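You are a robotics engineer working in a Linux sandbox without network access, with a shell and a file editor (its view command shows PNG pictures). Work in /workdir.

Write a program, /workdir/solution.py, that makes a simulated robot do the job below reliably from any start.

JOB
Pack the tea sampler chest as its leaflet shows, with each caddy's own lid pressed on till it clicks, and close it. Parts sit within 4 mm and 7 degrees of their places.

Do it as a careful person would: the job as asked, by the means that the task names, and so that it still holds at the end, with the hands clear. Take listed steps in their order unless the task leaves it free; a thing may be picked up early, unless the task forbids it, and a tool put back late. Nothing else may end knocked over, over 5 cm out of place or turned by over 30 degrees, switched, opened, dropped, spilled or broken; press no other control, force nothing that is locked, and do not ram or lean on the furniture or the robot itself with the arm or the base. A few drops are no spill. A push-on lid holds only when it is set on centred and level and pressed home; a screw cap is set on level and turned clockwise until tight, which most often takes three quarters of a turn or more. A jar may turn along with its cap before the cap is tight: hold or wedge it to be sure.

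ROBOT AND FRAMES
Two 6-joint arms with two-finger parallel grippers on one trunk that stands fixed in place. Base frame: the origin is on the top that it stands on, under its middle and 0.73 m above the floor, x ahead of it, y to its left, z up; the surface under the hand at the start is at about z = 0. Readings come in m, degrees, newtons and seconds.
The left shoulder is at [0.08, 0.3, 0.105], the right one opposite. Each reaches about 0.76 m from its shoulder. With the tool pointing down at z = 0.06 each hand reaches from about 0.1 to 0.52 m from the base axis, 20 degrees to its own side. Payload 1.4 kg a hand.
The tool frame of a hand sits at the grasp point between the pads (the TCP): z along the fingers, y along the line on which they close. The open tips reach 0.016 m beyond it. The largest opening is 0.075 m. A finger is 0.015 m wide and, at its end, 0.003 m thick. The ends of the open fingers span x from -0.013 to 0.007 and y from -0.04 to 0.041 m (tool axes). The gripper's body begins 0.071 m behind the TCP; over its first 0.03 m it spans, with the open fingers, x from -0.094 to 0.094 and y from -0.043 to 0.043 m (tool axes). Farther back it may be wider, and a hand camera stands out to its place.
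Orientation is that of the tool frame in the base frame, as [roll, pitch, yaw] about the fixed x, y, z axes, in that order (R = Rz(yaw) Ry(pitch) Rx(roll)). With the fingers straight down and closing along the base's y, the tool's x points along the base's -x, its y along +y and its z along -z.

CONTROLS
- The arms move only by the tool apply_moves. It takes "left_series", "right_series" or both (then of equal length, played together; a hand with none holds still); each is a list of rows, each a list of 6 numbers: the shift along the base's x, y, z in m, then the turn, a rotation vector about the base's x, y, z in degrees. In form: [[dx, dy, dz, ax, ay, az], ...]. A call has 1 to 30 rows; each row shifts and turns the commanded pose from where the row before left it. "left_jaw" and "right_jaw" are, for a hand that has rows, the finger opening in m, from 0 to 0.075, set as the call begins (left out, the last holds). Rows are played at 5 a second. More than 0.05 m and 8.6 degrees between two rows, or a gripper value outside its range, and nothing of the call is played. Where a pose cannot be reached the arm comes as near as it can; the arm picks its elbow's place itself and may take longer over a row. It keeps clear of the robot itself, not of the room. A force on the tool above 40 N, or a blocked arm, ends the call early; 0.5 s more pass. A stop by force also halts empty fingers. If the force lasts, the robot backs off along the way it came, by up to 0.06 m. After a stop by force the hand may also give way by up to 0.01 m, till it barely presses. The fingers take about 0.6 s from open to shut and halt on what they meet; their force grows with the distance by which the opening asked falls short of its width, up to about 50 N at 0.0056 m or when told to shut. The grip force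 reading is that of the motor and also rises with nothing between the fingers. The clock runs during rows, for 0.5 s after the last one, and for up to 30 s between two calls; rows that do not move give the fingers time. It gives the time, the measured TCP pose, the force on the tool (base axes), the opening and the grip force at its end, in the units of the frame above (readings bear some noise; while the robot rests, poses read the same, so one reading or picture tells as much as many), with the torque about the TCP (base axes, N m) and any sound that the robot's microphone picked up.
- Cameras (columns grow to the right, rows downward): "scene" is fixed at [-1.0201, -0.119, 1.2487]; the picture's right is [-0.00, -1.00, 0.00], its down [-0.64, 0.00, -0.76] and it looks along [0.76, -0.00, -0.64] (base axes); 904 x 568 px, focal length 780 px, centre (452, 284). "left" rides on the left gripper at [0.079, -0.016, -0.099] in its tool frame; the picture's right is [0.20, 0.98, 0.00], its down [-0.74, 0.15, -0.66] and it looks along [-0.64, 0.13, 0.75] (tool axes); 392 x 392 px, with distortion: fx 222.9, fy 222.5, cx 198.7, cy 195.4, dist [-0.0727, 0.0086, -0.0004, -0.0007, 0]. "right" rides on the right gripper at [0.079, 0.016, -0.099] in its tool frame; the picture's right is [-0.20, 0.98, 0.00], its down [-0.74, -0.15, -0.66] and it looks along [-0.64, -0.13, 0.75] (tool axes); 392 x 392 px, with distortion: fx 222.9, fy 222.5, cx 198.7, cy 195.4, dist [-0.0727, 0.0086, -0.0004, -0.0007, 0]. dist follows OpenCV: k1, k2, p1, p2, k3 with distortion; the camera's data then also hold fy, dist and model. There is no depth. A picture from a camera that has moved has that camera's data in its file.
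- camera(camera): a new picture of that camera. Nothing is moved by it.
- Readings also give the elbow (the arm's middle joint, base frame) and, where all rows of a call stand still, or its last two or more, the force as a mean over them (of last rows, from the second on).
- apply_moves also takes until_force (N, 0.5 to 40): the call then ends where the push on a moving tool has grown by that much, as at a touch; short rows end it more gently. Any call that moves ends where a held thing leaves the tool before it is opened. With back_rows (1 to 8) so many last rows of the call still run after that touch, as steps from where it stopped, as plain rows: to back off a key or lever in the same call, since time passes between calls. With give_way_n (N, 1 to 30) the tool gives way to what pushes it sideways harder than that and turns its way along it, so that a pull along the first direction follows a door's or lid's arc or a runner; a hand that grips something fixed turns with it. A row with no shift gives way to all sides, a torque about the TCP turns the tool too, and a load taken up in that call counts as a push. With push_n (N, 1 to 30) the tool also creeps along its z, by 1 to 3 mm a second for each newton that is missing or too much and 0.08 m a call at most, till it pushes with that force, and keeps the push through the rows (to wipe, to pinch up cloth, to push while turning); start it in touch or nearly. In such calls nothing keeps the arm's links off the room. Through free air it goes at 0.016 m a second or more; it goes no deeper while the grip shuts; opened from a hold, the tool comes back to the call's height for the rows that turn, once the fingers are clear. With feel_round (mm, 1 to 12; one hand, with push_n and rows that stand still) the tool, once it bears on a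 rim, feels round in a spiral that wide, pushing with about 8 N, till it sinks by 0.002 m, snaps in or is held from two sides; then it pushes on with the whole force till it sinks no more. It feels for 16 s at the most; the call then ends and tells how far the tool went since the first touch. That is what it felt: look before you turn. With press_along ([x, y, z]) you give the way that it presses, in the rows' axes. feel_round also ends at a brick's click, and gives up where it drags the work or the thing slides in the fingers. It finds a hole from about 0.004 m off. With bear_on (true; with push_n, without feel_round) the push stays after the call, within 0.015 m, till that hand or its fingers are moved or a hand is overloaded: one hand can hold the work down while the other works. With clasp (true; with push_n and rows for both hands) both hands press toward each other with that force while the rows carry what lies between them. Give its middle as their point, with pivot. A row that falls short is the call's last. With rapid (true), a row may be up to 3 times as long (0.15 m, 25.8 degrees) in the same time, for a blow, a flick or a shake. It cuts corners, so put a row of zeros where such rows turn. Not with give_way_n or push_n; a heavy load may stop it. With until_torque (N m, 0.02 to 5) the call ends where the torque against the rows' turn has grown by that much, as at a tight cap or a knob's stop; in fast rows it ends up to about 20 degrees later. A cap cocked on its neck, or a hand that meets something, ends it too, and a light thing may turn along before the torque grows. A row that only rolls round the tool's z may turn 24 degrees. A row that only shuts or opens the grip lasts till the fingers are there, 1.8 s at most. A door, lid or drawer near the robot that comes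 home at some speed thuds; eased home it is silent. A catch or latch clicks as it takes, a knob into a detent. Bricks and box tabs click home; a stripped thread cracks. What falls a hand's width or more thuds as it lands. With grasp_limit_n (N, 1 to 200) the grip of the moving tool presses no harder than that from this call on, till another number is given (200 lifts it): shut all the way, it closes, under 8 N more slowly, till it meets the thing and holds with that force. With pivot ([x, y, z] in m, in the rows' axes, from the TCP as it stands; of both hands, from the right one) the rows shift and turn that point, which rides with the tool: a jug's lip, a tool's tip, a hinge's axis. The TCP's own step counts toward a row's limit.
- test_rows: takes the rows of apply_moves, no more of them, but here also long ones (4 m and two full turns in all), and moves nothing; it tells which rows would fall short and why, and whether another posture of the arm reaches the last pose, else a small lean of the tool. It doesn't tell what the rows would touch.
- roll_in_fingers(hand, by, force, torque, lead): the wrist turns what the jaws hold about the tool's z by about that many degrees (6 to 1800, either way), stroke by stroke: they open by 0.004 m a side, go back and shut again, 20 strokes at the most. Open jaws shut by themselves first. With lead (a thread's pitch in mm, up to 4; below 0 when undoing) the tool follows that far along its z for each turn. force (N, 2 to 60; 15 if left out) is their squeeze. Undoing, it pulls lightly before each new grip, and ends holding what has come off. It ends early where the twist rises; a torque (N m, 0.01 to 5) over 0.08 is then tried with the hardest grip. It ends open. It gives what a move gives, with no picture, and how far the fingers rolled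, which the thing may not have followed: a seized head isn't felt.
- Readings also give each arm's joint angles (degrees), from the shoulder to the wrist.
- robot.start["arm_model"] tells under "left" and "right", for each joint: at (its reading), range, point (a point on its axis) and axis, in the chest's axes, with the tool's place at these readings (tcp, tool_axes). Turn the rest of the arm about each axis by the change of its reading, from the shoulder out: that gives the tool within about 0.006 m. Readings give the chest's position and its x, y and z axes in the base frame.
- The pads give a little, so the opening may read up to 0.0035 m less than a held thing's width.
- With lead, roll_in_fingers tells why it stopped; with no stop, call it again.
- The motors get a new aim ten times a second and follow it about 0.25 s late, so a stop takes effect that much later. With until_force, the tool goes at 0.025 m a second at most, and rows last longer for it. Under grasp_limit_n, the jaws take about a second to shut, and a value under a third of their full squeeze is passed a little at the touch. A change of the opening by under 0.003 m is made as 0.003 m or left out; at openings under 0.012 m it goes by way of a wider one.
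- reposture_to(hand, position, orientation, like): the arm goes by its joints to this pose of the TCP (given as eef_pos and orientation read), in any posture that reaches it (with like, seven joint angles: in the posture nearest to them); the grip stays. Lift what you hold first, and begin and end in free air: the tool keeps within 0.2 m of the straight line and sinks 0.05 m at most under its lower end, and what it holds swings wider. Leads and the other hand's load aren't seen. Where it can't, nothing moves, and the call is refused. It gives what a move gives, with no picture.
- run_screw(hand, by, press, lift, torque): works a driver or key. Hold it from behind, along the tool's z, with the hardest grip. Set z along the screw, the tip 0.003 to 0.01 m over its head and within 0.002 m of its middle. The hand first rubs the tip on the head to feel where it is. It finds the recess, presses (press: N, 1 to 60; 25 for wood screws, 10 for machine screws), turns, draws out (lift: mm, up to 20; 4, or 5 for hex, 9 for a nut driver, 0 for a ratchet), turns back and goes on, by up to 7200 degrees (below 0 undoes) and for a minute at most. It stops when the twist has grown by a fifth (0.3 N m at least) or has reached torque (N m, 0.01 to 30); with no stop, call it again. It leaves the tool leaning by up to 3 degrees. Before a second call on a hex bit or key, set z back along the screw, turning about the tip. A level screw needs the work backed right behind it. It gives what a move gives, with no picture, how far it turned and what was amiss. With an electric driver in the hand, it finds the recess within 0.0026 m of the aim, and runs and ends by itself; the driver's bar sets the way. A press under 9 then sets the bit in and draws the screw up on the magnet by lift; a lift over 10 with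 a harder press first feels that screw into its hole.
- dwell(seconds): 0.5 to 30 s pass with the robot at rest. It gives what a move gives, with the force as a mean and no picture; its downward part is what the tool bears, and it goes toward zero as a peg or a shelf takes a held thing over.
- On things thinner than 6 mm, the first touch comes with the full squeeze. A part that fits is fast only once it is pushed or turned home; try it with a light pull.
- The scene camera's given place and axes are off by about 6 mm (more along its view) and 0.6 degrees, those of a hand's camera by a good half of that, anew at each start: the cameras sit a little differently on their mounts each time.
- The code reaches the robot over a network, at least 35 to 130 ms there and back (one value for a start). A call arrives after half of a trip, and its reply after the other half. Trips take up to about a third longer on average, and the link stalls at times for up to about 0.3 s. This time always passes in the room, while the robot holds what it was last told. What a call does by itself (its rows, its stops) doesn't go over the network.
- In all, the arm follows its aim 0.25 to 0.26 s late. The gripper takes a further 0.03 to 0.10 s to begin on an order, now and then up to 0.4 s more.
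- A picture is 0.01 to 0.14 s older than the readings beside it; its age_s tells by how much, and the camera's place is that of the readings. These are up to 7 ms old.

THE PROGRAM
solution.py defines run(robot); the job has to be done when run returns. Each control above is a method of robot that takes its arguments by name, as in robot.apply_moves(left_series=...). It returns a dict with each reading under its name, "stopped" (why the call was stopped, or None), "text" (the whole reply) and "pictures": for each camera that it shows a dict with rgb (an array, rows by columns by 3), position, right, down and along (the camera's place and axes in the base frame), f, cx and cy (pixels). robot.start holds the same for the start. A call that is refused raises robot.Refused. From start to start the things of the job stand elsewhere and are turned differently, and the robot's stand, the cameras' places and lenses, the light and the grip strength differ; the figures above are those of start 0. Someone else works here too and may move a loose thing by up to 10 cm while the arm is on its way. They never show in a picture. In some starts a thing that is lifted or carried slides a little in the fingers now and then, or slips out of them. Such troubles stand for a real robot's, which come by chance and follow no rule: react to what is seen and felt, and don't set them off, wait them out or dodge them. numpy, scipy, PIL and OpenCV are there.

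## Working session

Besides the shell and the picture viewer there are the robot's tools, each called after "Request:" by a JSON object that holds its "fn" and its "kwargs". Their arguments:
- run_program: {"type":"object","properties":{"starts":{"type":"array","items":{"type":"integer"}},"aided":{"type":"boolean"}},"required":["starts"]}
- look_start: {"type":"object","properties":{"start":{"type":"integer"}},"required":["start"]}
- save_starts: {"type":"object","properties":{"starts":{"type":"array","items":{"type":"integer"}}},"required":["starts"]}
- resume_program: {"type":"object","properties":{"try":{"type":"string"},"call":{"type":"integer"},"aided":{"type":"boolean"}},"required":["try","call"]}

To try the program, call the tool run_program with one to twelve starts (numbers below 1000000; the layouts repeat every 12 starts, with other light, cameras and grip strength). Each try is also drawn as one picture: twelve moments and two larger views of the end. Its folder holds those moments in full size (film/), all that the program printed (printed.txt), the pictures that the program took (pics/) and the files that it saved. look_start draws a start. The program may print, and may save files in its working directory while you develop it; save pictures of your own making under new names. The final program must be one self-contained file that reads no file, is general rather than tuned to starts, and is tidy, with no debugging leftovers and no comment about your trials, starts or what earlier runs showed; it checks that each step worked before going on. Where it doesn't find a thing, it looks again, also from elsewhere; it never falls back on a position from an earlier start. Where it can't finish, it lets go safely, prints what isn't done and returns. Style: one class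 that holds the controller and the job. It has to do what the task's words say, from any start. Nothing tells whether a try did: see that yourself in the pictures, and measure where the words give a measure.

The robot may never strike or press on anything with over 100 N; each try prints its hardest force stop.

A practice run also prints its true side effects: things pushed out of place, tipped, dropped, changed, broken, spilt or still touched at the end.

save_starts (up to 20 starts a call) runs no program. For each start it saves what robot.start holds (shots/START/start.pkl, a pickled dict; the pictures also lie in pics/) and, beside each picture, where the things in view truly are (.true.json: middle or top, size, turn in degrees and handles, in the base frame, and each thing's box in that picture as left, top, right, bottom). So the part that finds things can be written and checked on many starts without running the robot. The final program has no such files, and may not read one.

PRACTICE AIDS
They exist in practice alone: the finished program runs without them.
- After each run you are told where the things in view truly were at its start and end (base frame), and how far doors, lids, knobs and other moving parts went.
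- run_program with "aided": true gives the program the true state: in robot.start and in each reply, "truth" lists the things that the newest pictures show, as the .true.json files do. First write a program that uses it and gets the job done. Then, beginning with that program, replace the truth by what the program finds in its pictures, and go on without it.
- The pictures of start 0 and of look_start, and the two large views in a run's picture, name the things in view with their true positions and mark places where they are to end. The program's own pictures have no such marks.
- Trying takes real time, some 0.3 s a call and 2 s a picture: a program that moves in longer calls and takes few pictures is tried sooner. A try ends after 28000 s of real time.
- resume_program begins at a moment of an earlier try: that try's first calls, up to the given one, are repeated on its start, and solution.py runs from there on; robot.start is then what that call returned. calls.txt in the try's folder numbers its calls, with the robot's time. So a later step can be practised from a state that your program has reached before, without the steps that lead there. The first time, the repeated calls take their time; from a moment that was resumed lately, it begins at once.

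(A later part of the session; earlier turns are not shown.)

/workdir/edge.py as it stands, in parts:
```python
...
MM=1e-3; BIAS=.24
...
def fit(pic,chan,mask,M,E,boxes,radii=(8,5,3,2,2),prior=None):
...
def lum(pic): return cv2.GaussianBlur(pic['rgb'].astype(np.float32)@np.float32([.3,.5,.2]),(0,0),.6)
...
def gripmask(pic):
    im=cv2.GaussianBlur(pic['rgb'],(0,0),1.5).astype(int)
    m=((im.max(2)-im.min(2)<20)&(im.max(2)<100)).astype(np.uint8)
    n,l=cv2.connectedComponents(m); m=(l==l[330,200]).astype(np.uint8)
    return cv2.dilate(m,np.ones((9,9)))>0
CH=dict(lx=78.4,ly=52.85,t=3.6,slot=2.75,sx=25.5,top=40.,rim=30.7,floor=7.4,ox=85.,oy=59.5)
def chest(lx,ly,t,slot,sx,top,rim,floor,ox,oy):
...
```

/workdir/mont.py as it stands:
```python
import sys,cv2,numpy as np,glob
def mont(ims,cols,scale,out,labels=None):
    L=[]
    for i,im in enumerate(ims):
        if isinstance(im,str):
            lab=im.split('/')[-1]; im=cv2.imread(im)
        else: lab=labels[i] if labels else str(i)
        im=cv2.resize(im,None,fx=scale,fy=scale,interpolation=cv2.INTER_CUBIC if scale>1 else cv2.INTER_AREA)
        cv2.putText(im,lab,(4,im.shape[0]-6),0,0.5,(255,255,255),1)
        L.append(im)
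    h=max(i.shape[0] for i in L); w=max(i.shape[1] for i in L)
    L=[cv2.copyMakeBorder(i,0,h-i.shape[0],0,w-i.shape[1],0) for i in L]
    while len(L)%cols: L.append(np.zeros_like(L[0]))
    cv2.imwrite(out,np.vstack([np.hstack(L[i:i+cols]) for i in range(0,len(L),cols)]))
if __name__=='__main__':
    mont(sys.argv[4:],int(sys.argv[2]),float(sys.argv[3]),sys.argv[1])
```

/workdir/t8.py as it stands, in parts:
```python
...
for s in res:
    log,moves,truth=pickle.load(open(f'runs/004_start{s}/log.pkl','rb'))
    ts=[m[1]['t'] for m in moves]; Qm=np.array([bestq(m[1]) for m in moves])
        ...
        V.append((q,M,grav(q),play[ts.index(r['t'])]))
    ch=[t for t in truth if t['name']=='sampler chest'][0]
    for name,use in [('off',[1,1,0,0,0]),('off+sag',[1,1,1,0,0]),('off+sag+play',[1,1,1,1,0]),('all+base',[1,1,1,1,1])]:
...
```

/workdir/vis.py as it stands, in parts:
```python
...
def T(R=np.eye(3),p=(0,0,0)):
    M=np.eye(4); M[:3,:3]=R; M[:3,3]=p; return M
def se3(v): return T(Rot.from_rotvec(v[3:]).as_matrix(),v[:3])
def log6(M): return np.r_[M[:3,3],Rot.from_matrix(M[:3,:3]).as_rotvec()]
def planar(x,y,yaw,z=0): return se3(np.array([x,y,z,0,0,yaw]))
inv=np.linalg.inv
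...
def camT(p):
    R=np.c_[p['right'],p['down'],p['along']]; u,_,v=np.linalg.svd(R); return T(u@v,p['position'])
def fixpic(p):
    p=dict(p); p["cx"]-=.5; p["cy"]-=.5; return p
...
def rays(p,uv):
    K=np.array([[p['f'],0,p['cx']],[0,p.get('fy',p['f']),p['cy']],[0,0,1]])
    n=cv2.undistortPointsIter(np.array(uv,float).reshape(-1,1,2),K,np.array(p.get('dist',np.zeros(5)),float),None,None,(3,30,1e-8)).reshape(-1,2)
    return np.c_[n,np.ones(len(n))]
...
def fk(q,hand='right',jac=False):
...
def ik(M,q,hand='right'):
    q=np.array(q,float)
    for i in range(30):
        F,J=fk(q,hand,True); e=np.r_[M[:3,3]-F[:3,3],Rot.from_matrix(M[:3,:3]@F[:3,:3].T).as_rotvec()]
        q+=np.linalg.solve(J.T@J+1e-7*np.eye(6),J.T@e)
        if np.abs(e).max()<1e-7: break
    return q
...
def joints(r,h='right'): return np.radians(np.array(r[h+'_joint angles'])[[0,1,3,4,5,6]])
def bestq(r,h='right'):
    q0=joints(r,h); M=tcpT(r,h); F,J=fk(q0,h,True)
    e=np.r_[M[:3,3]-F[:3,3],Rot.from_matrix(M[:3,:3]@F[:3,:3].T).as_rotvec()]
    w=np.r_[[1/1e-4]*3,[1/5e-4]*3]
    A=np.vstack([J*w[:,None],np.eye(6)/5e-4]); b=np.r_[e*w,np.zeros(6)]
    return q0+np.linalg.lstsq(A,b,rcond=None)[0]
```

```bash
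cd /workdir; cat > t9.py <<'EOF'
from vis import *
import pickle
np.set_printoptions(linewidth=170,formatter={'float':lambda x:'%5.2f'%x})
log,moves,truth=pickle.load(open('runs/005_start1/log.pkl','rb'))
X=[];Y=[]
for tag,c,r in moves:
    q=bestq(r); qc=ik(c,q); F,J=fk(q,'right',True)
    f=np.array(r.get('right_mean force',r['right_ft_force']))
    tau=J.T@np.r_[f,r['right_torque']]
    if tag in('press','until','push','repost','still'):
        print(tag,'z%4.0f'%(c[2,3]*1e3),(F[:3,3]-c[:3,3])*1e3,f,np.degrees(q-qc),tau[1:4],(r['stopped'] or '')[:20])
    if tag in('press','rand'): X.append(q-qc); Y.append(tau)
X=np.array(X);Y=np.array(Y)
print([np.polyfit(X[:,j],Y[:,j],1).round(2) for j in range(6)])
R=[m for m in moves if m[0]=='rand']
Q=np.degrees([bestq(r) for _,c,r in R]); C=np.degrees([ik(c,joints(r)) for _,c,r in R])
img=np.full((260,6*260,3),255,np.uint8)
for j in range(6):
    o=np.array([j*260+130,130])
    cv2.line(img,tuple(o-[125,0]),tuple(o+[125,0]),(200,200,200));cv2.line(img,tuple(o-[0,125]),tuple(o+[0,125]),(200,200,200))
    for i in range(1,len(Q)):
        x=np.clip(C[i,j]-Q[i-1,j],-2.4,2.4); y=Q[i,j]-Q[i-1,j]
        cv2.circle(img,(int(o[0]+x*70),int(o[1]-y*70)),2,(0,0,255) if i<35 else (0,0,0),-1)
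from mont import mont
mont([p['rgb'][100:,:,::-1] for t,r,p in log[:6]][::2]+[log[5][2]['rgb'][100:,:,::-1]],4,1,'v/b.png')
cv2.imwrite('v/a.png',np.vstack([np.pad(img,((0,0),(0,8),(0,0))),cv2.imread('v/b.png')]))
EOF
python3 t9.py
```

```text
press z  30 [-0.16  0.55  0.66] [ 0.78 -1.02  0.37] [-0.01  0.28 -0.49  0.67 -0.11 -0.21] [-0.18 -0.43 -0.25] 
press z  25 [ 0.07 -0.27  2.66] [-0.09 -0.48  0.19] [-0.03 -0.01 -0.60  0.72 -0.10 -0.23] [-0.10 -0.17 -0.09] 
press z  20 [-0.42 -0.14  3.50] [ 0.46 -0.47  0.43] [-0.09 -0.33 -0.35  0.59 -0.10 -0.25] [-0.18 -0.27 -0.12] 
press z  16 [ 0.38 -1.25  5.15] [ 0.00  0.09  0.86] [-0.07 -0.57 -0.46  0.51 -0.12 -0.25] [-0.28 -0.16  0.04] 
press z  12 [ 0.61 -1.90  6.14] [ 0.30 -0.25  2.28] [-0.09 -0.60 -0.67  0.65 -0.14 -0.26] [-0.76 -0.56  0.02] 
press z   8 [ 0.56 -2.10  9.85] [ 0.63 -0.92  5.05] [-0.11 -0.87 -1.15  1.38 -0.14 -0.31] [-1.70 -1.33 -0.03] 
press z   4 [ 0.49 -2.17 13.71] [ 0.69 -1.42  7.92] [-0.12 -1.16 -1.64  2.17 -0.14 -0.32] [-2.68 -2.07 -0.04] 
press z   0 [ 0.57 -2.04 17.21] [ 0.69 -1.70 10.62] [-0.10 -1.61 -1.83  2.65 -0.14 -0.31] [-3.60 -2.72 -0.03] 
press z  -5 [ 0.59 -2.09 21.94] [ 1.19 -1.43 12.89] [-0.10 -2.06 -2.32  3.52 -0.14 -0.31] [-4.36 -3.19  0.04] 
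press z -10 [ 0.50 -1.80 26.57] [ 0.47 -1.23 14.83] [-0.09 -2.94 -2.17  3.81 -0.13 -0.30] [-4.92 -3.42  0.22] 
press z -15 [ 0.41 -1.97 31.32] [ 0.53 -1.49 17.12] [-0.11 -3.52 -2.48  4.52 -0.12 -0.32] [-5.73 -4.02  0.19] 
press z -20 [ 0.48 -1.96 36.12] [-0.04 -1.23 19.33] [-0.10 -3.96 -2.98  5.47 -0.12 -0.31] [-6.34 -4.25  0.45] 
press z -25 [ 0.08 -1.90 40.76] [-0.15 -1.31 21.69] [-0.15 -4.59 -3.19  6.18 -0.11 -0.34] [-7.11 -4.75  0.51] 
press z -30 [ 0.22 -1.82 45.49] [-0.76 -0.08 24.07] [-0.12 -5.05 -3.64  7.11 -0.12 -0.32] [-7.78 -4.81  0.90] 
press z -20 [ 0.23 -1.83 35.97] [ 0.22 -0.57 18.51] [-0.12 -4.13 -2.71  5.23 -0.12 -0.32] [-6.09 -4.00  0.46] 
press z -10 [ 0.43 -1.88 26.42] [-0.47 -0.10 14.56] [-0.10 -3.23 -1.75  3.35 -0.12 -0.31] [-4.76 -2.98  0.49] 
press z   0 [ 0.40 -1.81 17.02] [-0.99  1.30  7.89] [-0.10 -2.42 -0.70  1.50 -0.12 -0.31] [-2.45 -1.12  0.63] 
press z  10 [ 0.19 -1.03  7.77] [-1.22  2.85  1.25] [-0.08 -1.69  0.44 -0.20 -0.12 -0.25] [-0.19  0.69  0.74] 
press z  20 [-0.97  1.00  3.25] [-1.13  1.98  0.04] [-0.10 -1.03  0.67 -0.22 -0.13 -0.26] [ 0.13  0.67  0.51] 
press z  40 [-1.96  2.53 -3.22] [-0.25  0.73 -0.83] [-0.12  0.14  0.67 -0.14 -0.11 -0.22] [ 0.32  0.40  0.15] 
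until z -20 [-0.43  0.97 38.29] [-0.30  1.60  1.40] [-0.05 -3.39 -4.12  7.49 -0.19 -0.24] [-0.35  0.18  0.40] stopped in row 2 (ri
until z -20 [-0.44  0.90 38.40] [ 0.16 -0.49  0.83] [-0.06 -3.48 -4.02  7.38 -0.19 -0.24] [-0.29 -0.30 -0.06] 
until z   0 [-1.63  2.64 31.01] [-0.10  0.10 -1.70] [-0.10 -1.75 -4.54  7.47 -0.18 -0.21] [ 0.52  0.34 -0.08] 
until z -10 [-0.02  0.17 37.17] [ 1.00 -1.50  0.70] [-0.04 -2.58 -4.97  7.84 -0.16 -0.18] [-0.36 -0.70 -0.40] 
push z -10 [ 0.35 -1.07 26.70] [ 0.45 -1.57 12.25] [-0.10 -2.75 -2.43  4.26 -0.19 -0.21] [-4.12 -3.00  0.06] 
push z -10 [ 0.36 -1.00 26.70] [ 0.40 -1.56 14.81] [-0.09 -2.75 -2.43  4.26 -0.19 -0.20] [-4.94 -3.50  0.17] 
push z  10 [-0.83  2.19  7.88] [-0.60 -1.10  5.00] [ 0.01 -1.04 -0.30  1.36 -0.11 -0.10] [-1.69 -1.24  0.01] 
push z  50 [-1.56  3.78 -6.82] [-0.30  0.70 -1.40] [-0.00  0.56  0.98 -0.36 -0.14 -0.01] [ 0.49  0.50  0.11] 
repost z 100 [ 2.94 -2.25 -2.77] [ 1.20 -1.10 -0.50] [-0.09  0.68 -0.23 -0.64  0.10  0.47] [ 0.17 -0.28 -0.36] 
still z 100 [ 3.17 -1.51 -2.48] [ 1.31 -1.19  0.55] [ 0.03  0.65 -0.26 -0.56  0.00  0.33] [-0.18 -0.60 -0.42] 
still z 100 [ 3.17 -1.51 -2.48] [ 1.34 -0.84  0.12] [ 0.03  0.65 -0.26 -0.56  0.00  0.33] [-0.06 -0.46 -0.39] 
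still z 100 [ 3.17 -1.51 -2.48] [ 1.48 -1.40  0.27] [ 0.03  0.65 -0.26 -0.56  0.00  0.33] [-0.12 -0.62 -0.50] 
still z 100 [ 3.10 -1.47 -2.39] [ 1.28 -0.96  0.17] [ 0.03  0.61 -0.24 -0.57  0.00  0.33] [-0.08 -0.48 -0.39] 
still z 100 [ 3.04 -1.41 -2.38] [ 1.31 -1.05  0.15] [ 0.03  0.60 -0.22 -0.56 -0.00  0.33] [-0.08 -0.50 -0.42] 
still z 100 [ 3.04 -1.41 -2.38] [ 1.45 -0.95  0.00] [ 0.03  0.60 -0.22 -0.56 -0.00  0.33] [-0.05 -0.49 -0.45] 
[array([23.42,  0.06]), array([78.55, -0.09]), array([70.72, -0.29]), array([ 4.95, -0.02]), array([-0.45, -0.01]), array([ 2.69,  0.01])]
```

View /workdir/v/a.png

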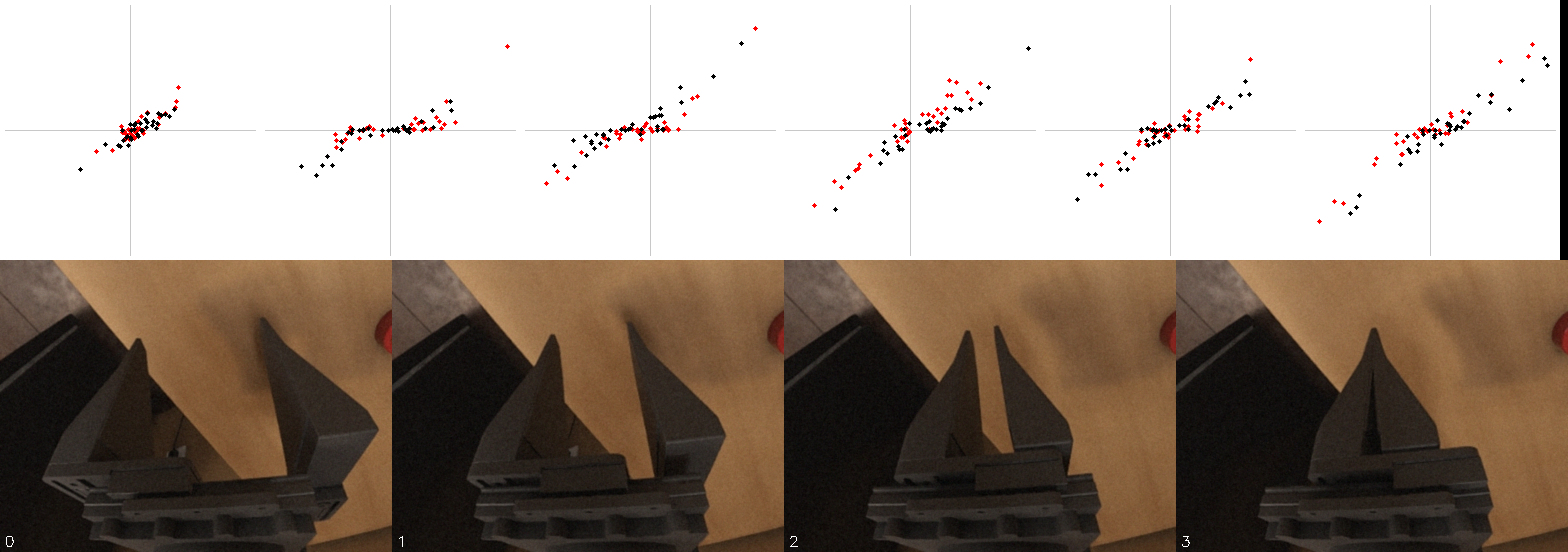

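```bash
cd /workdir; cat > t10.py <<'EOF'
from vis import *
import pickle
log,moves,truth=pickle.load(open('runs/004_start6/log.pkl','rb'))
ims=np.array([p['rgb'] for r,p in log]).astype(np.float32)
med=ims.mean(0)
def grid(im,x0,y0,s):
    im=np.clip(255*(im/160)**.7,0,255).astype(np.uint8)[:,:,::-1]
    im=cv2.resize(im[y0:,x0:],None,fx=s,fy=s,interpolation=cv2.INTER_CUBIC)
    for x in range(x0,392,20):
        cv2.putText(im,str(x),(int((x-x0+.5)*s),10),0,.35,(255,255,255))
        for y in range(y0,392,20): cv2.circle(im,(int((x-x0+.5)*s),int((y-y0+.5)*s)),1,(0,255,0),-1)
    for y in range(y0,392,20): cv2.putText(im,str(y),(0,int((y-y0+.5)*s)),0,.35,(255,255,255))
    return im
cv2.imwrite('v/a.png',grid(med,20,140,4))
EOF
python3 t10.py
```

```text
(no output)
```

View /workdir/v/a.png

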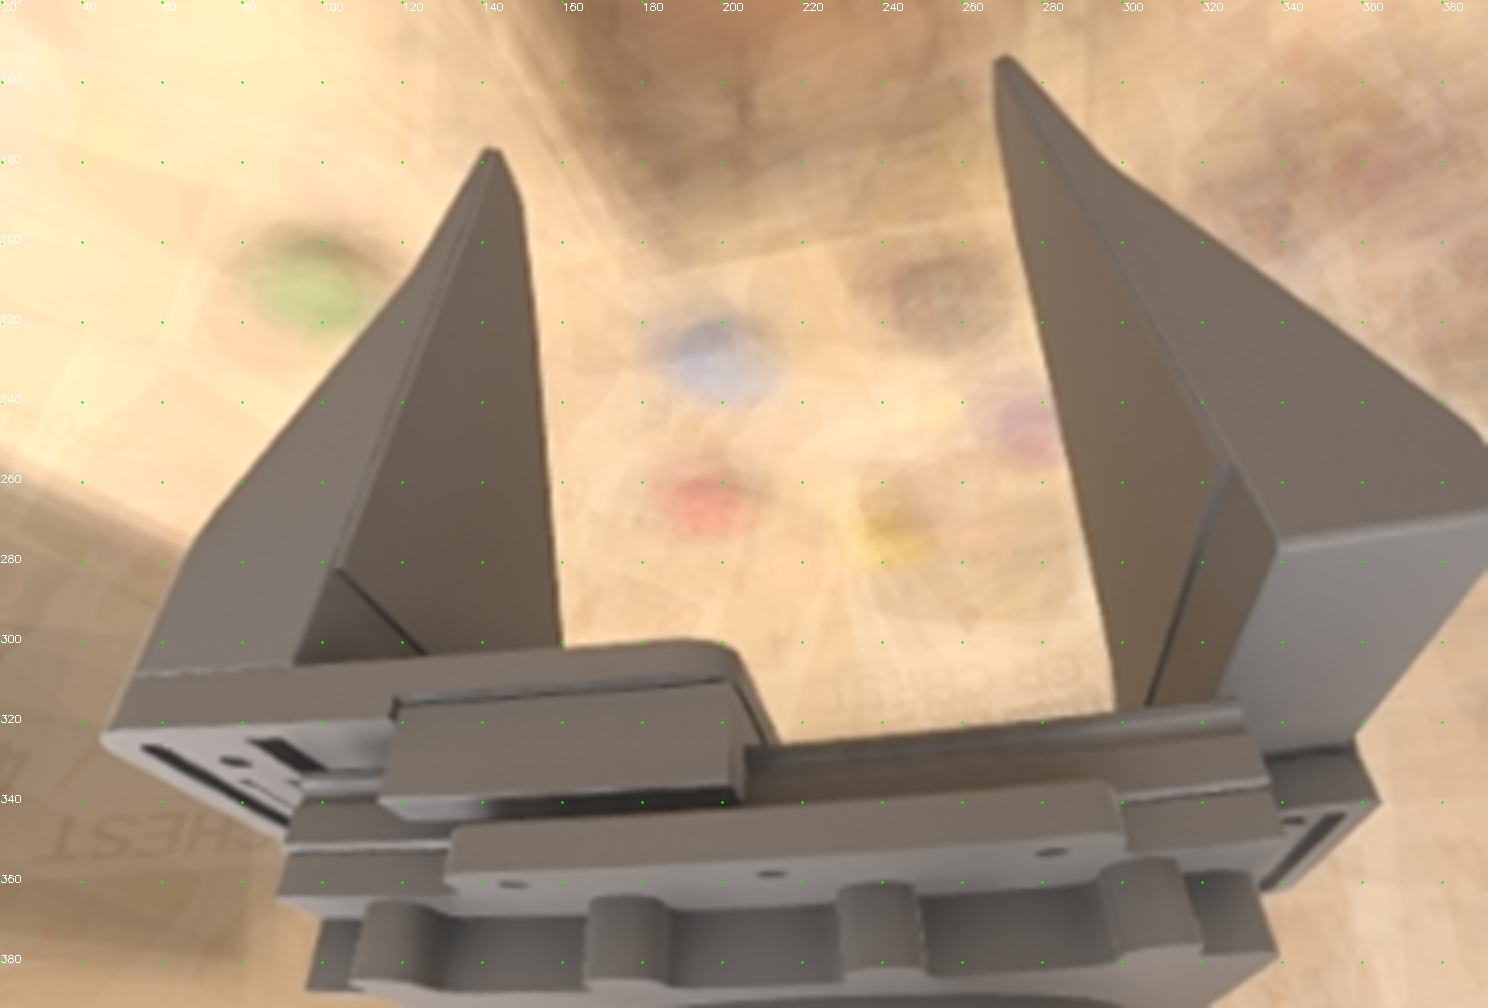

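```bash
cd /workdir; cat > t11.py <<'EOF'
from vis import *
import pickle
np.set_printoptions(precision=1,suppress=True)
log,moves,truth=pickle.load(open('runs/004_start6/log.pkl','rb'))
p=fixpic(log[0][1])
MOUNT=se3(np.r_[.079,.0162,-.0992,np.radians([-29.48,-36.24,96.78])])@se3(np.r_[np.array([-3.96,-.02,2.38])*1e-3,np.radians([.07,-.16,.14])])
def bp(u,y):
    d=MOUNT[:3,:3]@rays(p,[u])[0]; return (MOUNT[:3,3]+d*(y*1e-3-MOUNT[1,3])/d[1])*1e3
print('L',[bp(u,-37.5) for u in [(144,177),(150,192),(155,247),(160,302),(131,208),(103.5,282),(93,305.5),(126,303)]])
print('R',[bp(u,37.5) for u in [(268.5,155),(268.5,172),(283,245),(298,317),(285,183),(327,254),(339.5,276),(306,316)]])
def tri(a,b):
    da=MOUNT[:3,:3]@rays(p,[a])[0]; db=MOUNT[:3,:3]@rays(p,[b])[0]; o=MOUNT[:3,3]; S=np.array([1,-1,1])
    t=np.linalg.lstsq(np.c_[da*S,-db],o-o*S,rcond=None)[0]
    return (o+db*t[1])*1e3,((o+da*t[0])*S-(o+db*t[1]))*1e3
for a,b in [((144,177),(268.5,155)),((139.5,178),(273,154)),((122,209),(297,180)),((68,274),(388,246)),((150,192),(268.5,172))]: print(tri(a,b))
EOF
python3 t11.py
```

```text
L [array([  5.6, -37.5,  13. ]), array([ -5.7, -37.5,  11.9]), array([-27.5, -37.5, -15.5]), array([-47. , -37.5, -41.3]), array([  8.5, -37.5, -17.2]), array([ 10.9, -37.5, -58.4]), array([ 12.5, -37.5, -67.6]), array([ -8.4, -37.5, -58. ])]
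R [array([ 6.7, 37.5, 11.8]), array([-5.5, 37.5, 12.1]), array([-31.3,  37.5, -22.8]), array([-49.2,  37.5, -55.4]), array([ 10.9,  37.5, -19.4]), array([ 17.5,  37.5, -61.2]), array([ 18.6,  37.5, -68.9]), array([-31.7,  37.5, -61.2])]
(array([ 4.8, 38.2, 14.6]), array([-0.2, -0. , -0.1]))
(array([ 6.2, 40.3, 12.8]), array([-0.4, -0. , -0.2]))
(array([  4.9,  45.9, -11.5]), array([-0.6, -0. , -0.5]))
(array([ -8.7,  73.4, -46. ]), array([ 1.8, -0.8,  4. ]))
(array([-5.4, 37.5, 12. ]), array([-0.3, -0. , -0.2]))
```

```bash
cd /workdir
cat > t12.py <<'EOF'
from vis import *
import pickle
np.set_printoptions(precision=3,suppress=True)
def bp(s,u,z=0):
    p=pickle.load(open(f'shots/{s}/start.pkl','rb'))['pictures']['scene']; W=camT(p); d=W[:3,:3]@rays(p,[u])[0]; return (W[:3,3]+d*(z-W[2,3])/d[2])[:2]
for s,us in [(0,[(495,147),(100,340),(733,264)]),(1,[(904,340),(480,60)]),(6,[(505,140),(0,405)]),(8,[(527,130),(0,410)]),(11,[(518,118),(0,430)]),(10,[(478,163),(0,475)])]:
    print(s,[ (bp(s,u),bp(s,u).sum().round(3)) for u in us])
print('leaflet bottom s1',bp(1,(637,343)),bp(1,(488,191)),'top',bp(1,(567,48),.266),bp(1,(759,194),.266))
print('leaflet2 s1',bp(1,(316,52)),'s5',bp(5,(299,74)))
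from edge import *
from scipy.optimize import least_squares
res=pickle.load(open('res.pkl','rb')); E,B=chest(**CH)
MOUNT=se3(np.r_[.079,.0162,-.0992,np.radians([-29.48,-36.24,96.78])])
def basis(q):
    phi=q[1]+q[2]+q[3]-np.pi; a=q[4]-np.pi/2; Bm=np.zeros((6,9))
    Bm[1,0]=np.sin(q[1]); Bm[2,1]=np.cos(q[1]+q[2]-1.81)-1; Bm[3,2]=np.sin(phi); Bm[4,3]=np.sin(a); Bm[3,4]=np.cos(q[5]); Bm[4,5]=np.sin(q[5]); Bm[5,6]=q[5]; Bm[2,7]=q[2]-1.6; Bm[0,8]=q[0]
    return Bm
for s in res:
    log,moves,truth=pickle.load(open(f'runs/004_start{s}/log.pkl','rb'))
    ts=[m[1]['t'] for m in moves]; Qm=np.array([bestq(m[1]) for m in moves]); play=np.zeros((len(Qm),6))
    for i in range(1,len(Qm)): play[i]=np.clip(play[i-1]+(Qm[i]-Qm[i-1])/np.radians(.12),-1,1)
    V=[]
    for k,(r,p,M) in enumerate(res[s]):
        if s==2 and k==12: continue
        p=fixpic(p); M,info=fit(p,lum(p),gripmask(p),M,E,B,(3,2,2)); q=bestq(r)
        V.append((q,M,basis(q),play[ts.index(r['t'])]))
    ch=[t for t in truth if t['name']=='sampler chest'][0]
    for use in [np.r_[1,1,1,1,0,0,0,0,0],np.r_[1,1,1,1,1,1,0,0,0],np.ones(9)]:
        def f(x,show=False):
            C=planar(ch['centre'][0]+x[0]*MM,ch['centre'][1]+x[1]*MM,np.radians(ch['yaw']+x[2])); out=[]
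            for q,M,g,pl in V:
                qq=q+np.radians(x[3:9]+g@(use*x[33:])+x[21:27]*pl)
                tcp=se3(np.r_[x[27:30]*MM,np.radians(x[30:33])])@fk(qq)
                e=log6(inv(tcp)@C@inv(M)@inv(MOUNT@se3(np.r_[x[9:12]*MM,np.radians(x[12:15])]))); out.append(np.r_[e[:3]*1e3,np.degrees(e[3:])])
            out=np.array(out)
            if show: return out
            return np.r_[(out/[.3,.3,.3,.1,.1,.1]).ravel(),x[:3]/.3,x[3:9]/3,x[9:12]/3,x[12:15]/.4,x[15:21],x[21:27]/.3,x[27:30]/5,x[30:33]/1,x[33:]/2]
        x=least_squares(f,np.zeros(42)).x; o=f(x,True)
        print(s,'rms',np.sqrt((o**2).mean(0)).round(2),'dq',x[3:9].round(1),'mt',x[9:15].round(1),'base',x[27:33].round(1),'sag',x[33:].round(2))
EOF
python3 t12.py
```

```text
0 [(array([ 1.125, -0.262]), np.float64(0.862)), (array([0.264, 0.681]), np.float64(0.945)), (array([ 0.536, -0.844]), np.float64(-0.308))]
1 [(array([ 1.063, -0.126]), np.float64(0.938)), (array([0.218, 0.476]), np.float64(0.694))]
6 [(array([ 1.099, -0.381]), np.float64(0.719)), (array([0.214, 0.522]), np.float64(0.736))]
8 [(array([ 1.11 , -0.441]), np.float64(0.67)), (array([0.14 , 0.451]), np.float64(0.591))]
11 [(array([ 1.174, -0.366]), np.float64(0.809)), (array([0.031, 0.791]), np.float64(0.822))]
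10 [(array([ 1.102, -0.444]), np.float64(0.658)), (array([0.183, 0.519]), np.float64(0.702))]
leaflet bottom s1 [ 0.648 -0.243] [0.338 0.039] top [0.44  0.134] [ 0.741 -0.151]
leaflet2 s1 [-0.175  0.406] s5 [-0.166  0.382]
1 rms [0.3  0.25 0.22 0.09 0.11 0.04] dq [-1.1 -0.   0.7  1.5 -0.1  0.3] mt [ 0.4 -2.  -1.9 -0.5 -0.2 -0.2] base [ 4.4  0.8 -2.   0.1 -0.6  0.8] sag [ 0.34  0.22 -1.06 -0.58  0.    0.    0.    0.    0.  ]
1 rms [0.29 0.25 0.22 0.09 0.11 0.04] dq [-1.  -0.2  0.5  1.6 -0.1  0.3] mt [ 0.3 -1.9 -2.4 -0.3 -0.3 -0.2] base [ 4.1  0.5 -2.5 -0.  -0.3  0.7] sag [ 0.28 -0.18 -0.95 -0.34 -0.23  0.15  0.    0.    0.  ]
1 rms [0.3  0.25 0.18 0.08 0.11 0.04] dq [-1.1 -0.2  0.3  1.7 -0.1  0.3] mt [ 0.2 -2.8 -2.  -0.2 -0.3 -0.2] base [ 3.9  0.3 -1.9 -0.  -0.3  0.7] sag [ 0.42 -0.7  -0.83 -0.32 -0.29  0.27 -0.01  0.33  0.17]
2 rms [0.25 0.2  0.16 0.08 0.09 0.07] dq [ 0.2  0.2 -0.2 -0.5 -1.2 -0.9] mt [-1.   0.6 -2.  -0.  -0.1 -0.1] base [-0.4 -2.2  0.4  0.1 -0.5 -0.2] sag [ 0.43  0.41 -1.05 -1.26  0.    0.    0.    0.    0.  ]
2 rms [0.25 0.19 0.15 0.08 0.09 0.05] dq [ 0.3  0.1 -0.5 -0.2 -1.2 -0.9] mt [-1.1  0.7 -2.5  0.2 -0.1 -0.1] base [-0.8 -2.5 -0.6  0.  -0.3 -0.2] sag [ 0.34  0.47 -0.92 -1.04 -0.33  0.21  0.    0.    0.  ]
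2 rms [0.25 0.19 0.14 0.08 0.09 0.05] dq [ 0.2  0.1 -0.5 -0.2 -1.2 -0.9] mt [-1.1  0.3 -2.3  0.3 -0.1 -0.1] base [-0.9 -2.6 -0.2 -0.  -0.3 -0.3] sag [ 0.42  0.12 -0.91 -1.01 -0.35  0.26 -0.    0.12  0.11]
6 rms [0.23 0.2  0.13 0.07 0.08 0.05] dq [ 0.3 -0.1  0.5 -2.3 -1.1  3. ] mt [-4.  -0.4  2.8  0.  -0.2  0.1] base [-3.1 -2.2 -0.5 -0.1 -0.5 -0.7] sag [ 0.38  0.41 -0.61 -0.7   0.    0.    0.    0.    0.  ]
6 rms [0.23 0.21 0.13 0.07 0.08 0.05] dq [ 0.3 -0.1  0.4 -2.3 -1.1  3. ] mt [-4.  -0.4  2.7  0.1 -0.2  0.1] base [-3.1 -2.2 -0.6 -0.2 -0.5 -0.7] sag [ 0.37  0.39 -0.61 -0.67 -0.05  0.04  0.    0.    0.  ]
6 rms [0.23 0.2  0.13 0.07 0.08 0.05] dq [ 0.4  0.   0.4 -2.3 -1.1  3. ] mt [-4.  -0.2  2.7  0.  -0.1  0.2] base [-3.2 -2.2 -0.9 -0.1 -0.6 -0.7] sag [ 0.34  0.31 -0.54 -0.75  0.02 -0.02  0.02  0.01 -0.14]
```

```bash
cd /workdir
cat > packer.py <<'EOF'
"""Packs the tea sampler chest: dividers, caddies, caddy lids, chest lid.

Every part is located by fitting its edges in the pictures of a hand camera.  The same fits
calibrate the arms, whose readings are off by some millimetres and degrees.  Poses are 4 x 4
matrices in metres, shapes are written in millimetres.
"""
from types import SimpleNamespace

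import cv2
import numpy as np
from numpy.linalg import inv, norm
from scipy.spatial import ConvexHull
from scipy.spatial.transform import Rotation

MM = 1e-3
DEG = np.pi / 180
MM_DEG = np.array([MM] * 3 + [DEG] * 3)

# Arm: joint limits, dead band from friction and stiffness (N m / rad) of the six joints.
LOWER = np.array([-140, -84, 12, -85, -80, -114]) * DEG
UPPER = np.array([140, 112, 170, 85.5, 80, 114]) * DEG
DEAD_BAND = np.array([0.12, 0.6, 0.45, 0.3, 0.2, 0.3]) * DEG
STIFFNESS = np.array([80, 80, 80, 10, 10, 10.0])
WRIST_TO_TCP = np.array([0.044, 0, 0.1663])
FINGERS_DOWN = np.diag([-1.0, 1, -1])
CAMERA_MOUNT = {'right': [79, 16.2, -99.2, -29.48, -36.24, 96.78],
                'left': [79, -16.2, -99.2, -34.36, -27.96, 74.73]}

# Calibration of an arm, in mm and degrees: joint offsets, sag of joints 2 to 5, play of joint 1,
# shift and turn of the camera on its mount, shift and turn of the arm's foot.
CALIBRATION = np.r_[np.zeros(6), 0.38, 0.35, -0.9, -0.8, 0.12, np.zeros(10), -0.4, 0]
CALIBRATION_SPREAD = np.r_[0.7, 0.7, 0.7, 2.5, 2, 2.5, 0.2, 0.3, 0.3, 0.4, 0.03,
                           3, 3, 3, 0.3, 0.3, 0.3, 3, 3, 2, 0.2, 0.3, 0.5]
CAMERA_JITTER = np.array([0.35, 0.35, 0.35, 0.09, 0.09, 0.09]) * MM_DEG


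class TeaChestPacker:
    """The controller of the two arms, and the job."""

    def __init__(self, robot):
        self.robot = robot
        self.state = np.zeros(0)
        self.covariance = np.zeros((0, 0))
        self.arms = {}
        for side in ('right', 'left'):
            self.arms[side] = SimpleNamespace(
                side=side, sign=1 if side == 'right' else -1, joints=None, play=0.0, held=None,
                heading=np.zeros(6), bias=np.zeros(6), jaw=0.075,
                slot=self.add_unknowns(CALIBRATION, CALIBRATION_SPREAD))
        self.right, self.left = self.arms['right'], self.arms['left']
        self.take_readings(robot.start)
        for arm in self.arms.values():
            arm.command = self.forward(arm, arm.joints)
        self.things = []

    # ------------------------------------------------------------------ poses

    @staticmethod
    def pose(rotation=np.eye(3), position=(0, 0, 0)):
        result = np.eye(4)
        result[:3, :3], result[:3, 3] = rotation, position
        return result

    def motion(self, vector):
        """The pose of a shift followed by a rotation vector."""
        vector = np.asarray(vector, float)
        return self.pose(cv2.Rodrigues(vector[3:])[0], vector[:3])

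    @staticmethod
    def vector(pose):
        return np.r_[pose[:3, 3], Rotation.from_matrix(pose[:3, :3]).as_rotvec()]

    def flat(self, x=0.0, y=0.0, z=0.0, yaw=0.0):
        return self.motion([x, y, z, 0, 0, yaw])

    @staticmethod
    def carry(pose, points):
        return np.asarray(points) @ pose[:3, :3].T + pose[:3, 3]

    @staticmethod
    def yaw_of(pose):
        return np.arctan2(pose[1, 0], pose[0, 0])

    @staticmethod
    def turn(axis, angle):
        return cv2.Rodrigues(np.eye(3)[axis] * angle)[0]

    def hand_pose(self, position, yaw, tilt=0.0):
        """Fingers down, the camera looking along yaw; a tilt points the fingers that way too."""
        return self.pose(self.turn(2, yaw) @ self.turn(1, -tilt) @ FINGERS_DOWN, position)

    # ------------------------------------------------------------------ arm model

    def forward(self, arm, joints):
        """The tool's pose by the arm's drawing."""
        forearm = joints[1] + joints[2] - np.pi / 2
        pitch = forearm + joints[3] - np.pi / 2
        out = (0.02 + 0.264 * np.sin(joints[1]) + 0.245 * np.cos(forearm)
               + 0.06 * np.sin(forearm) - 0.074 * np.sin(pitch))
        height = (0.105 + 0.264 * np.cos(joints[1]) - 0.245 * np.sin(forearm)
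                  + 0.06 * np.cos(forearm) - 0.074 * np.cos(pitch))
        wrist = [0.06 + out * np.cos(joints[0]), -0.3 * arm.sign + out * np.sin(joints[0]), height]
        rotation = (self.turn(2, joints[0]) @ self.turn(1, pitch) @ self.turn(0, joints[4])
                    @ self.turn(2, joints[5]) @ FINGERS_DOWN)
        return self.pose(rotation, wrist + rotation @ WRIST_TO_TCP)

    def inverse(self, arm, pose):
        """The joints for a pose by the arm's drawing, whatever their limits."""
        x, y, z = pose[:3, 3] - pose[:3, :3] @ WRIST_TO_TCP - [0.06, -0.3 * arm.sign, 0.105]
        azimuth = np.arctan2(y, x)
        local = self.turn(2, -azimuth) @ pose[:3, :3] @ FINGERS_DOWN
        pitch = np.arctan2(local[0, 2], local[2, 2])
        out, up = np.hypot(x, y) - 0.02 + 0.074 * np.sin(pitch), z + 0.074 * np.cos(pitch)
        span, lower, upper = np.hypot(out, up), np.hypot(0.245, 0.06), 0.264
        at_shoulder = np.arccos(np.clip((upper**2 + span**2 - lower**2) / (2 * upper * span), -1, 1))
        at_elbow = np.arccos(np.clip((upper**2 + lower**2 - span**2) / (2 * upper * lower), -1, 1))
        shoulder = np.arctan2(out, up) - at_shoulder
        elbow = np.pi - at_elbow + np.arctan2(0.06, 0.245)
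        return np.array([azimuth, shoulder, elbow, pitch - shoulder - elbow + np.pi,
                         -np.arcsin(local[1, 2]), np.arctan2(local[1, 0], local[1, 1])])

    def jacobian(self, arm, joints):
        here = self.forward(arm, joints)
        return np.array([self.difference(self.forward(arm, joints + step), here) / 1e-6
                         for step in 1e-6 * np.eye(6)]).T

    @staticmethod
    def difference(pose, origin):
        """Shift and rotation vector from origin to pose, in base axes."""
        turn = Rotation.from_matrix(pose[:3, :3] @ origin[:3, :3].T).as_rotvec()
        return np.r_[pose[:3, 3] - origin[:3, 3], turn]

    @staticmethod
    def joint_errors(calibration, joints, play):
        """How far the links stand from their motors' readings."""
        loads = [np.sin(joints[1]), np.cos(joints[1] + joints[2] - 1.81) - 1,
                 -np.sin(joints[1:4].sum()), np.sin(joints[4])]
        return (calibration[:6] + np.r_[-calibration[10] * play, calibration[6:10] * loads, 0]) * DEG

    def tool(self, arm, joints=None, calibration=None):
        """The tool's true pose, as far as the arm is calibrated."""
        joints = arm.joints if joints is None else joints
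        calibration = self.state[arm.slot] if calibration is None else calibration
        true_joints = joints + self.joint_errors(calibration, joints, arm.play)
        return self.motion(calibration[17:] * MM_DEG) @ self.forward(arm, true_joints)

    def mount(self, arm, calibration=None):
        """The camera's pose in the tool frame."""
        calibration = self.state[arm.slot] if calibration is None else calibration
        return (self.motion(CAMERA_MOUNT[arm.side] * MM_DEG)
                @ self.motion(calibration[11:17] * MM_DEG))

    def solve(self, arm, pose):
        """The joint readings at which the tool truly has this pose."""
        calibration = self.state[arm.slot]
        true_joints = self.inverse(arm, inv(self.motion(calibration[17:] * MM_DEG)) @ pose)
        joints = true_joints - self.joint_errors(calibration, true_joints, arm.play)
        joints = true_joints - self.joint_errors(calibration, joints, arm.play)
        swing = joints[0] - arm.joints[0]
        if abs(swing) > 0.04 * DEG:
            joints[0] += (np.sign(swing) - arm.play) * calibration[10] * DEG
        return joints

    def margin(self, arm, pose):
        """The least distance of a joint from its limit at this pose; negative out of reach."""
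        joints = self.solve(arm, pose)
        if joints[2] < 15 * DEG:
            return -1.0
        return min((joints - LOWER).min(), (UPPER - joints).min())

    # ------------------------------------------------------------------ motion

    def take_readings(self, reply):
        for side, arm in self.arms.items():
            raw = np.array(reply[side + '_joint angles'])[[0, 1, 3, 4, 5, 6]] * DEG
            joints = (raw - [0, 0, 0, 0, np.pi / 2, 0]) * [arm.sign, 1, 1, 1, -arm.sign, -arm.sign]
            turn = Rotation.from_euler('xyz', reply[side + '_orientation'], degrees=True)
            read = self.pose(turn.as_matrix(), reply[side + '_eef_pos'])
            weights = np.array([5, 5, 5, 1, 1, 1.0])
            rows = np.vstack([self.jacobian(arm, joints) * weights[:, None], np.eye(6)])
            miss = np.r_[self.difference(read, self.forward(arm, joints)) * weights, np.zeros(6)]
            joints += np.linalg.lstsq(rows, miss, rcond=None)[0]
            if arm.joints is not None:
                arm.play = np.clip(arm.play + (joints[0] - arm.joints[0]) / (0.12 * DEG), -1, 1)
            arm.joints = joints
            arm.gap = reply[side + '_finger_gap']
            arm.force = np.array(reply.get(side + '_mean force', reply[side + '_ft_force']))
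        self.reply = reply

    def play_rows(self, arm, commands, **options):
        """Sends joint commands as rows.  Tells whether all of them were played."""
        rows, last = [], arm.command
        for joints in commands:
            goal = self.forward(arm, joints)
            step = self.difference(goal, last)
            parts = int(max(norm(step[:3]) / 0.049, norm(step[3:]) / (8.5 * DEG))) + 1
            rows += [np.r_[step[:3], step[3:] / DEG] / parts] * parts
            last = goal
        for first in range(0, len(rows), 30):
            series = [row.tolist() for row in rows[first:first + 30]]
            reply = self.robot.apply_moves(**{arm.side + '_series': series}, **options)
            self.take_readings(reply)
            if reply['stopped'] or any('hand' in key for key in reply):
                arm.command, arm.bias = self.forward(arm, arm.joints), np.zeros(6)
                return False
        arm.command = last
        return True

    def follow(self, arm, path, touching=False, **options):
        """Leads the joints along a path, with the lead that their friction needs."""
        commands, last = [], arm.joints
        for joints in path:
            moving = np.abs(joints - last) > 0.03 * DEG
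            arm.heading = np.where(moving, np.sign(joints - last), arm.heading)
            last = np.where(moving, joints, last)
            commands.append(np.clip(joints + arm.bias + arm.heading * DEAD_BAND,
                                    LOWER - 2 * DEG, UPPER + 2 * DEG))
        done = self.play_rows(arm, commands, **options)
        if done and not touching:
            lag = commands[-1] - arm.joints - arm.heading * DEAD_BAND
            arm.bias = np.clip(lag, arm.bias - DEG, arm.bias + DEG)
        return done

    def move(self, arm, goal, pace=0.02, **options):
        """Moves the tool on a straight line, by pace metres a row."""
        start = self.tool(arm)
        step = self.difference(goal, start)
        count = int(max(norm(step[:3]) / pace, norm(step[3:]) / (5 * DEG))) + 2
        shares = (1 - np.cos(np.pi * np.arange(1, count + 1) / count)) / 2
        poses = [self.pose(self.motion(step * share)[:3, :3] @ start[:3, :3],
                           start[:3, 3] + step[:3] * share) for share in shares]
        return self.follow(arm, [self.solve(arm, pose) for pose in poses], **options)

    def swing(self, arm, goal, **options):
        """Moves the joints evenly, which takes the tool round the arm's foot."""
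        start, end = arm.joints, self.solve(arm, goal)
        step = self.difference(goal, self.tool(arm))
        count = int(max(norm(step[:3]) / 0.03, np.abs(end - start).max() / (6 * DEG))) + 2
        shares = np.arange(1, count + 1) / count
        shares = (shares + (1 - np.cos(np.pi * shares)) / 2) / 2
        return self.follow(arm, [start + (end - start) * share for share in shares], **options)

    def set_jaw(self, arm, opening, force=200):
        arm.jaw = opening
        self.take_readings(self.robot.apply_moves(**{
            arm.side + '_series': [[0.0] * 6] * 3, arm.side + '_jaw': opening, 'grasp_limit_n': force}))

    # ------------------------------------------------------------------ calibration

    def add_unknowns(self, values, spread):
        slot = slice(len(self.state), len(self.state) + len(values))
        self.state = np.r_[self.state, values]
        self.covariance = np.pad(self.covariance, (0, len(values)))
        self.covariance[slot, slot] = np.diag(np.square(spread))
        return slot
EOF
cat > solution.py <<'EOF'
import sys; sys.path.insert(0,'/workdir')
from packer import *
import pickle
def run(robot):
    S=TeaChestPacker(robot); a=S.right; log=[]
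    np.set_printoptions(precision=2,suppress=True,linewidth=150)
    tr={t['name']:t for t in robot.start['truth']}
    def pic(tag,arm=a):
        c=robot.camera(camera=arm.side); log.append((tag,arm.joints.copy(),arm.play,arm.gap,c['pictures'][arm.side]))
    def chk(tag):
        ex={k:v for k,v in S.reply.items() if 'hand' in k}
        if ex or S.reply['stopped']: print(tag,ex,S.reply['stopped'])
    q=np.array([25,-55,140,80,0,0])*DEG
    print('park',S.forward(S.left,q)[:3,3])
    S.swing(S.left,S.forward(S.left,np.array([0,-50,140,82,0,0])*DEG)); chk('park'); S.swing(S.left,S.forward(S.left,q)); chk('park')
    def view(tag,p,yaw,tilt,dist,h):
        H=S.hand_pose([0,0,0],yaw*DEG,tilt*DEG); R=H[:3,:3]
        aim=R@np.array([-.42,-.08,.9]); H[:3,3]=np.r_[p[:2],h]-aim*dist-R@np.array([.079,.016,-.099])
        if S.margin(a,H)<0: print('skip',tag,yaw,S.solve(a,H)/DEG); return
        S.swing(a,H); chk(tag); pic(tag)
    def az(p): return np.degrees(np.arctan2(p[1]+.3,p[0]-.06))
    S.move(a,S.hand_pose(S.tool(a)[:3,3]+[0,0,.02],0))
    p=tr['sampler chest']['centre']
    for dy,t,d in [(0,0,.22),(80,0,.18),(-80,0,.18),(0,20,.2)]: view('chest',p,az(p)+dy,t,d,.03)
    for n in ['small yellow caddy','small black caddy','small red caddy']:
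        p=tr[n]['centre']
        for dy,t,d in [(100,0,.165),(40,0,.165),(-30,12,.165),(-100,0,.165)]: view(n,p,az(p)+dy,t,d,.04)
    p=tr['long divider']['centre']
    for dy,t,d in [(-80,0,.19),(-30,0,.19),(20,0,.19),(75,0,.19)]: view('rack',p,az(p)+dy,t,d,.03)
    view('chest',tr['sampler chest']['centre'],0,0,.22,.03)
    p=tr['glazed chest lid']['centre']
    for dy,t,d in [(-50,25,.2),(-25,25,.2),(0,25,.2),(0,35,.18),(30,25,.2)]: view('cover',p,az(p)+dy,t,d,.05)
    for n in ['purple caddy lid','green caddy lid']:
        p=tr[n]['centre']
        view(n,p,az(p),0,.2,.01)
        for dy,t,d in [(60,0,.15),(0,0,.15),(-60,0,.15)]: view(n,p,az(p)+dy,t,d,.01)
    for g in (.045,.02,0): S.set_jaw(a,g); pic('fingers')
    for k in range(6):
        p=np.array([.33+.01*k,-.3+.02*k,.13]); yaw=[-40,50,0][k%3]*DEG
        S.swing(a,S.hand_pose(p,yaw))
        for z in [.11,.104,.100,.097,.094,.091,.085]:
            H=S.hand_pose([p[0],p[1],z],yaw); S.move(a,H,pace=.01); print(k,z,S.difference(S.tool(a),H)/MM_DEG,a.bias/DEG,a.heading)
    pickle.dump((log,tr),open('log.pkl','wb'))
EOF
python3 - <<'EOF'
import sys; sys.path.insert(0,'/workdir')
from packer import *
import pickle
s=pickle.load(open('shots/1/start.pkl','rb'))
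S=TeaChestPacker(SimpleNamespace(start=s))
for a in S.arms.values():
    print(a.joints/DEG,S.forward(a,a.joints)[:3,3],s[a.side+'_eef_pos'],(S.inverse(a,S.forward(a,a.joints))-a.joints).round(6),(S.solve(a,S.tool(a))-a.joints).round(6))
for q in ([0,-50,140,82,0,0],[25,-55,140,80,0,0]): print(S.forward(S.left,np.array(q)*DEG)[:3,3])
EOF
```

```text
[-62.11121139  21.68116868  80.17691971  77.67749729  -0.37811415
  61.95605037] [ 0.18883988 -0.62881721  0.1184981 ] [0.1889, -0.6288, 0.1185] [ 0. -0.  0. -0.  0.  0.] [ 0.  0.  0.  0.  0. -0.]
[-11.21030401   3.8618018  102.3770003   73.99694134  -0.43054357
  11.20619713] [0.29904339 0.24263246 0.11744327] [0.299, 0.2426, 0.1175] [-0.  0.  0.  0.  0.  0.] [ 0.  0. -0.  0.  0.  0.]
[0.11263577 0.3        0.0906109 ]
[0.11644095 0.32631885 0.094049  ]
```

```bash
cd /workdir; python3 - <<'EOF'
s=open('solution.py').read()
a=s.index("    q=np.array([25"); b=s.index("    def view")
s=s[:a]+"    S.move(S.left,S.hand_pose([.2,.29,.16],0)); chk('park'); S.swing(S.left,S.hand_pose([.17,.35,.16],25*DEG)); chk('park'); print(S.left.joints/DEG)\n"+s[b:]
open('solution.py','w').write(s)
EOF
```

```text
(no output)
```

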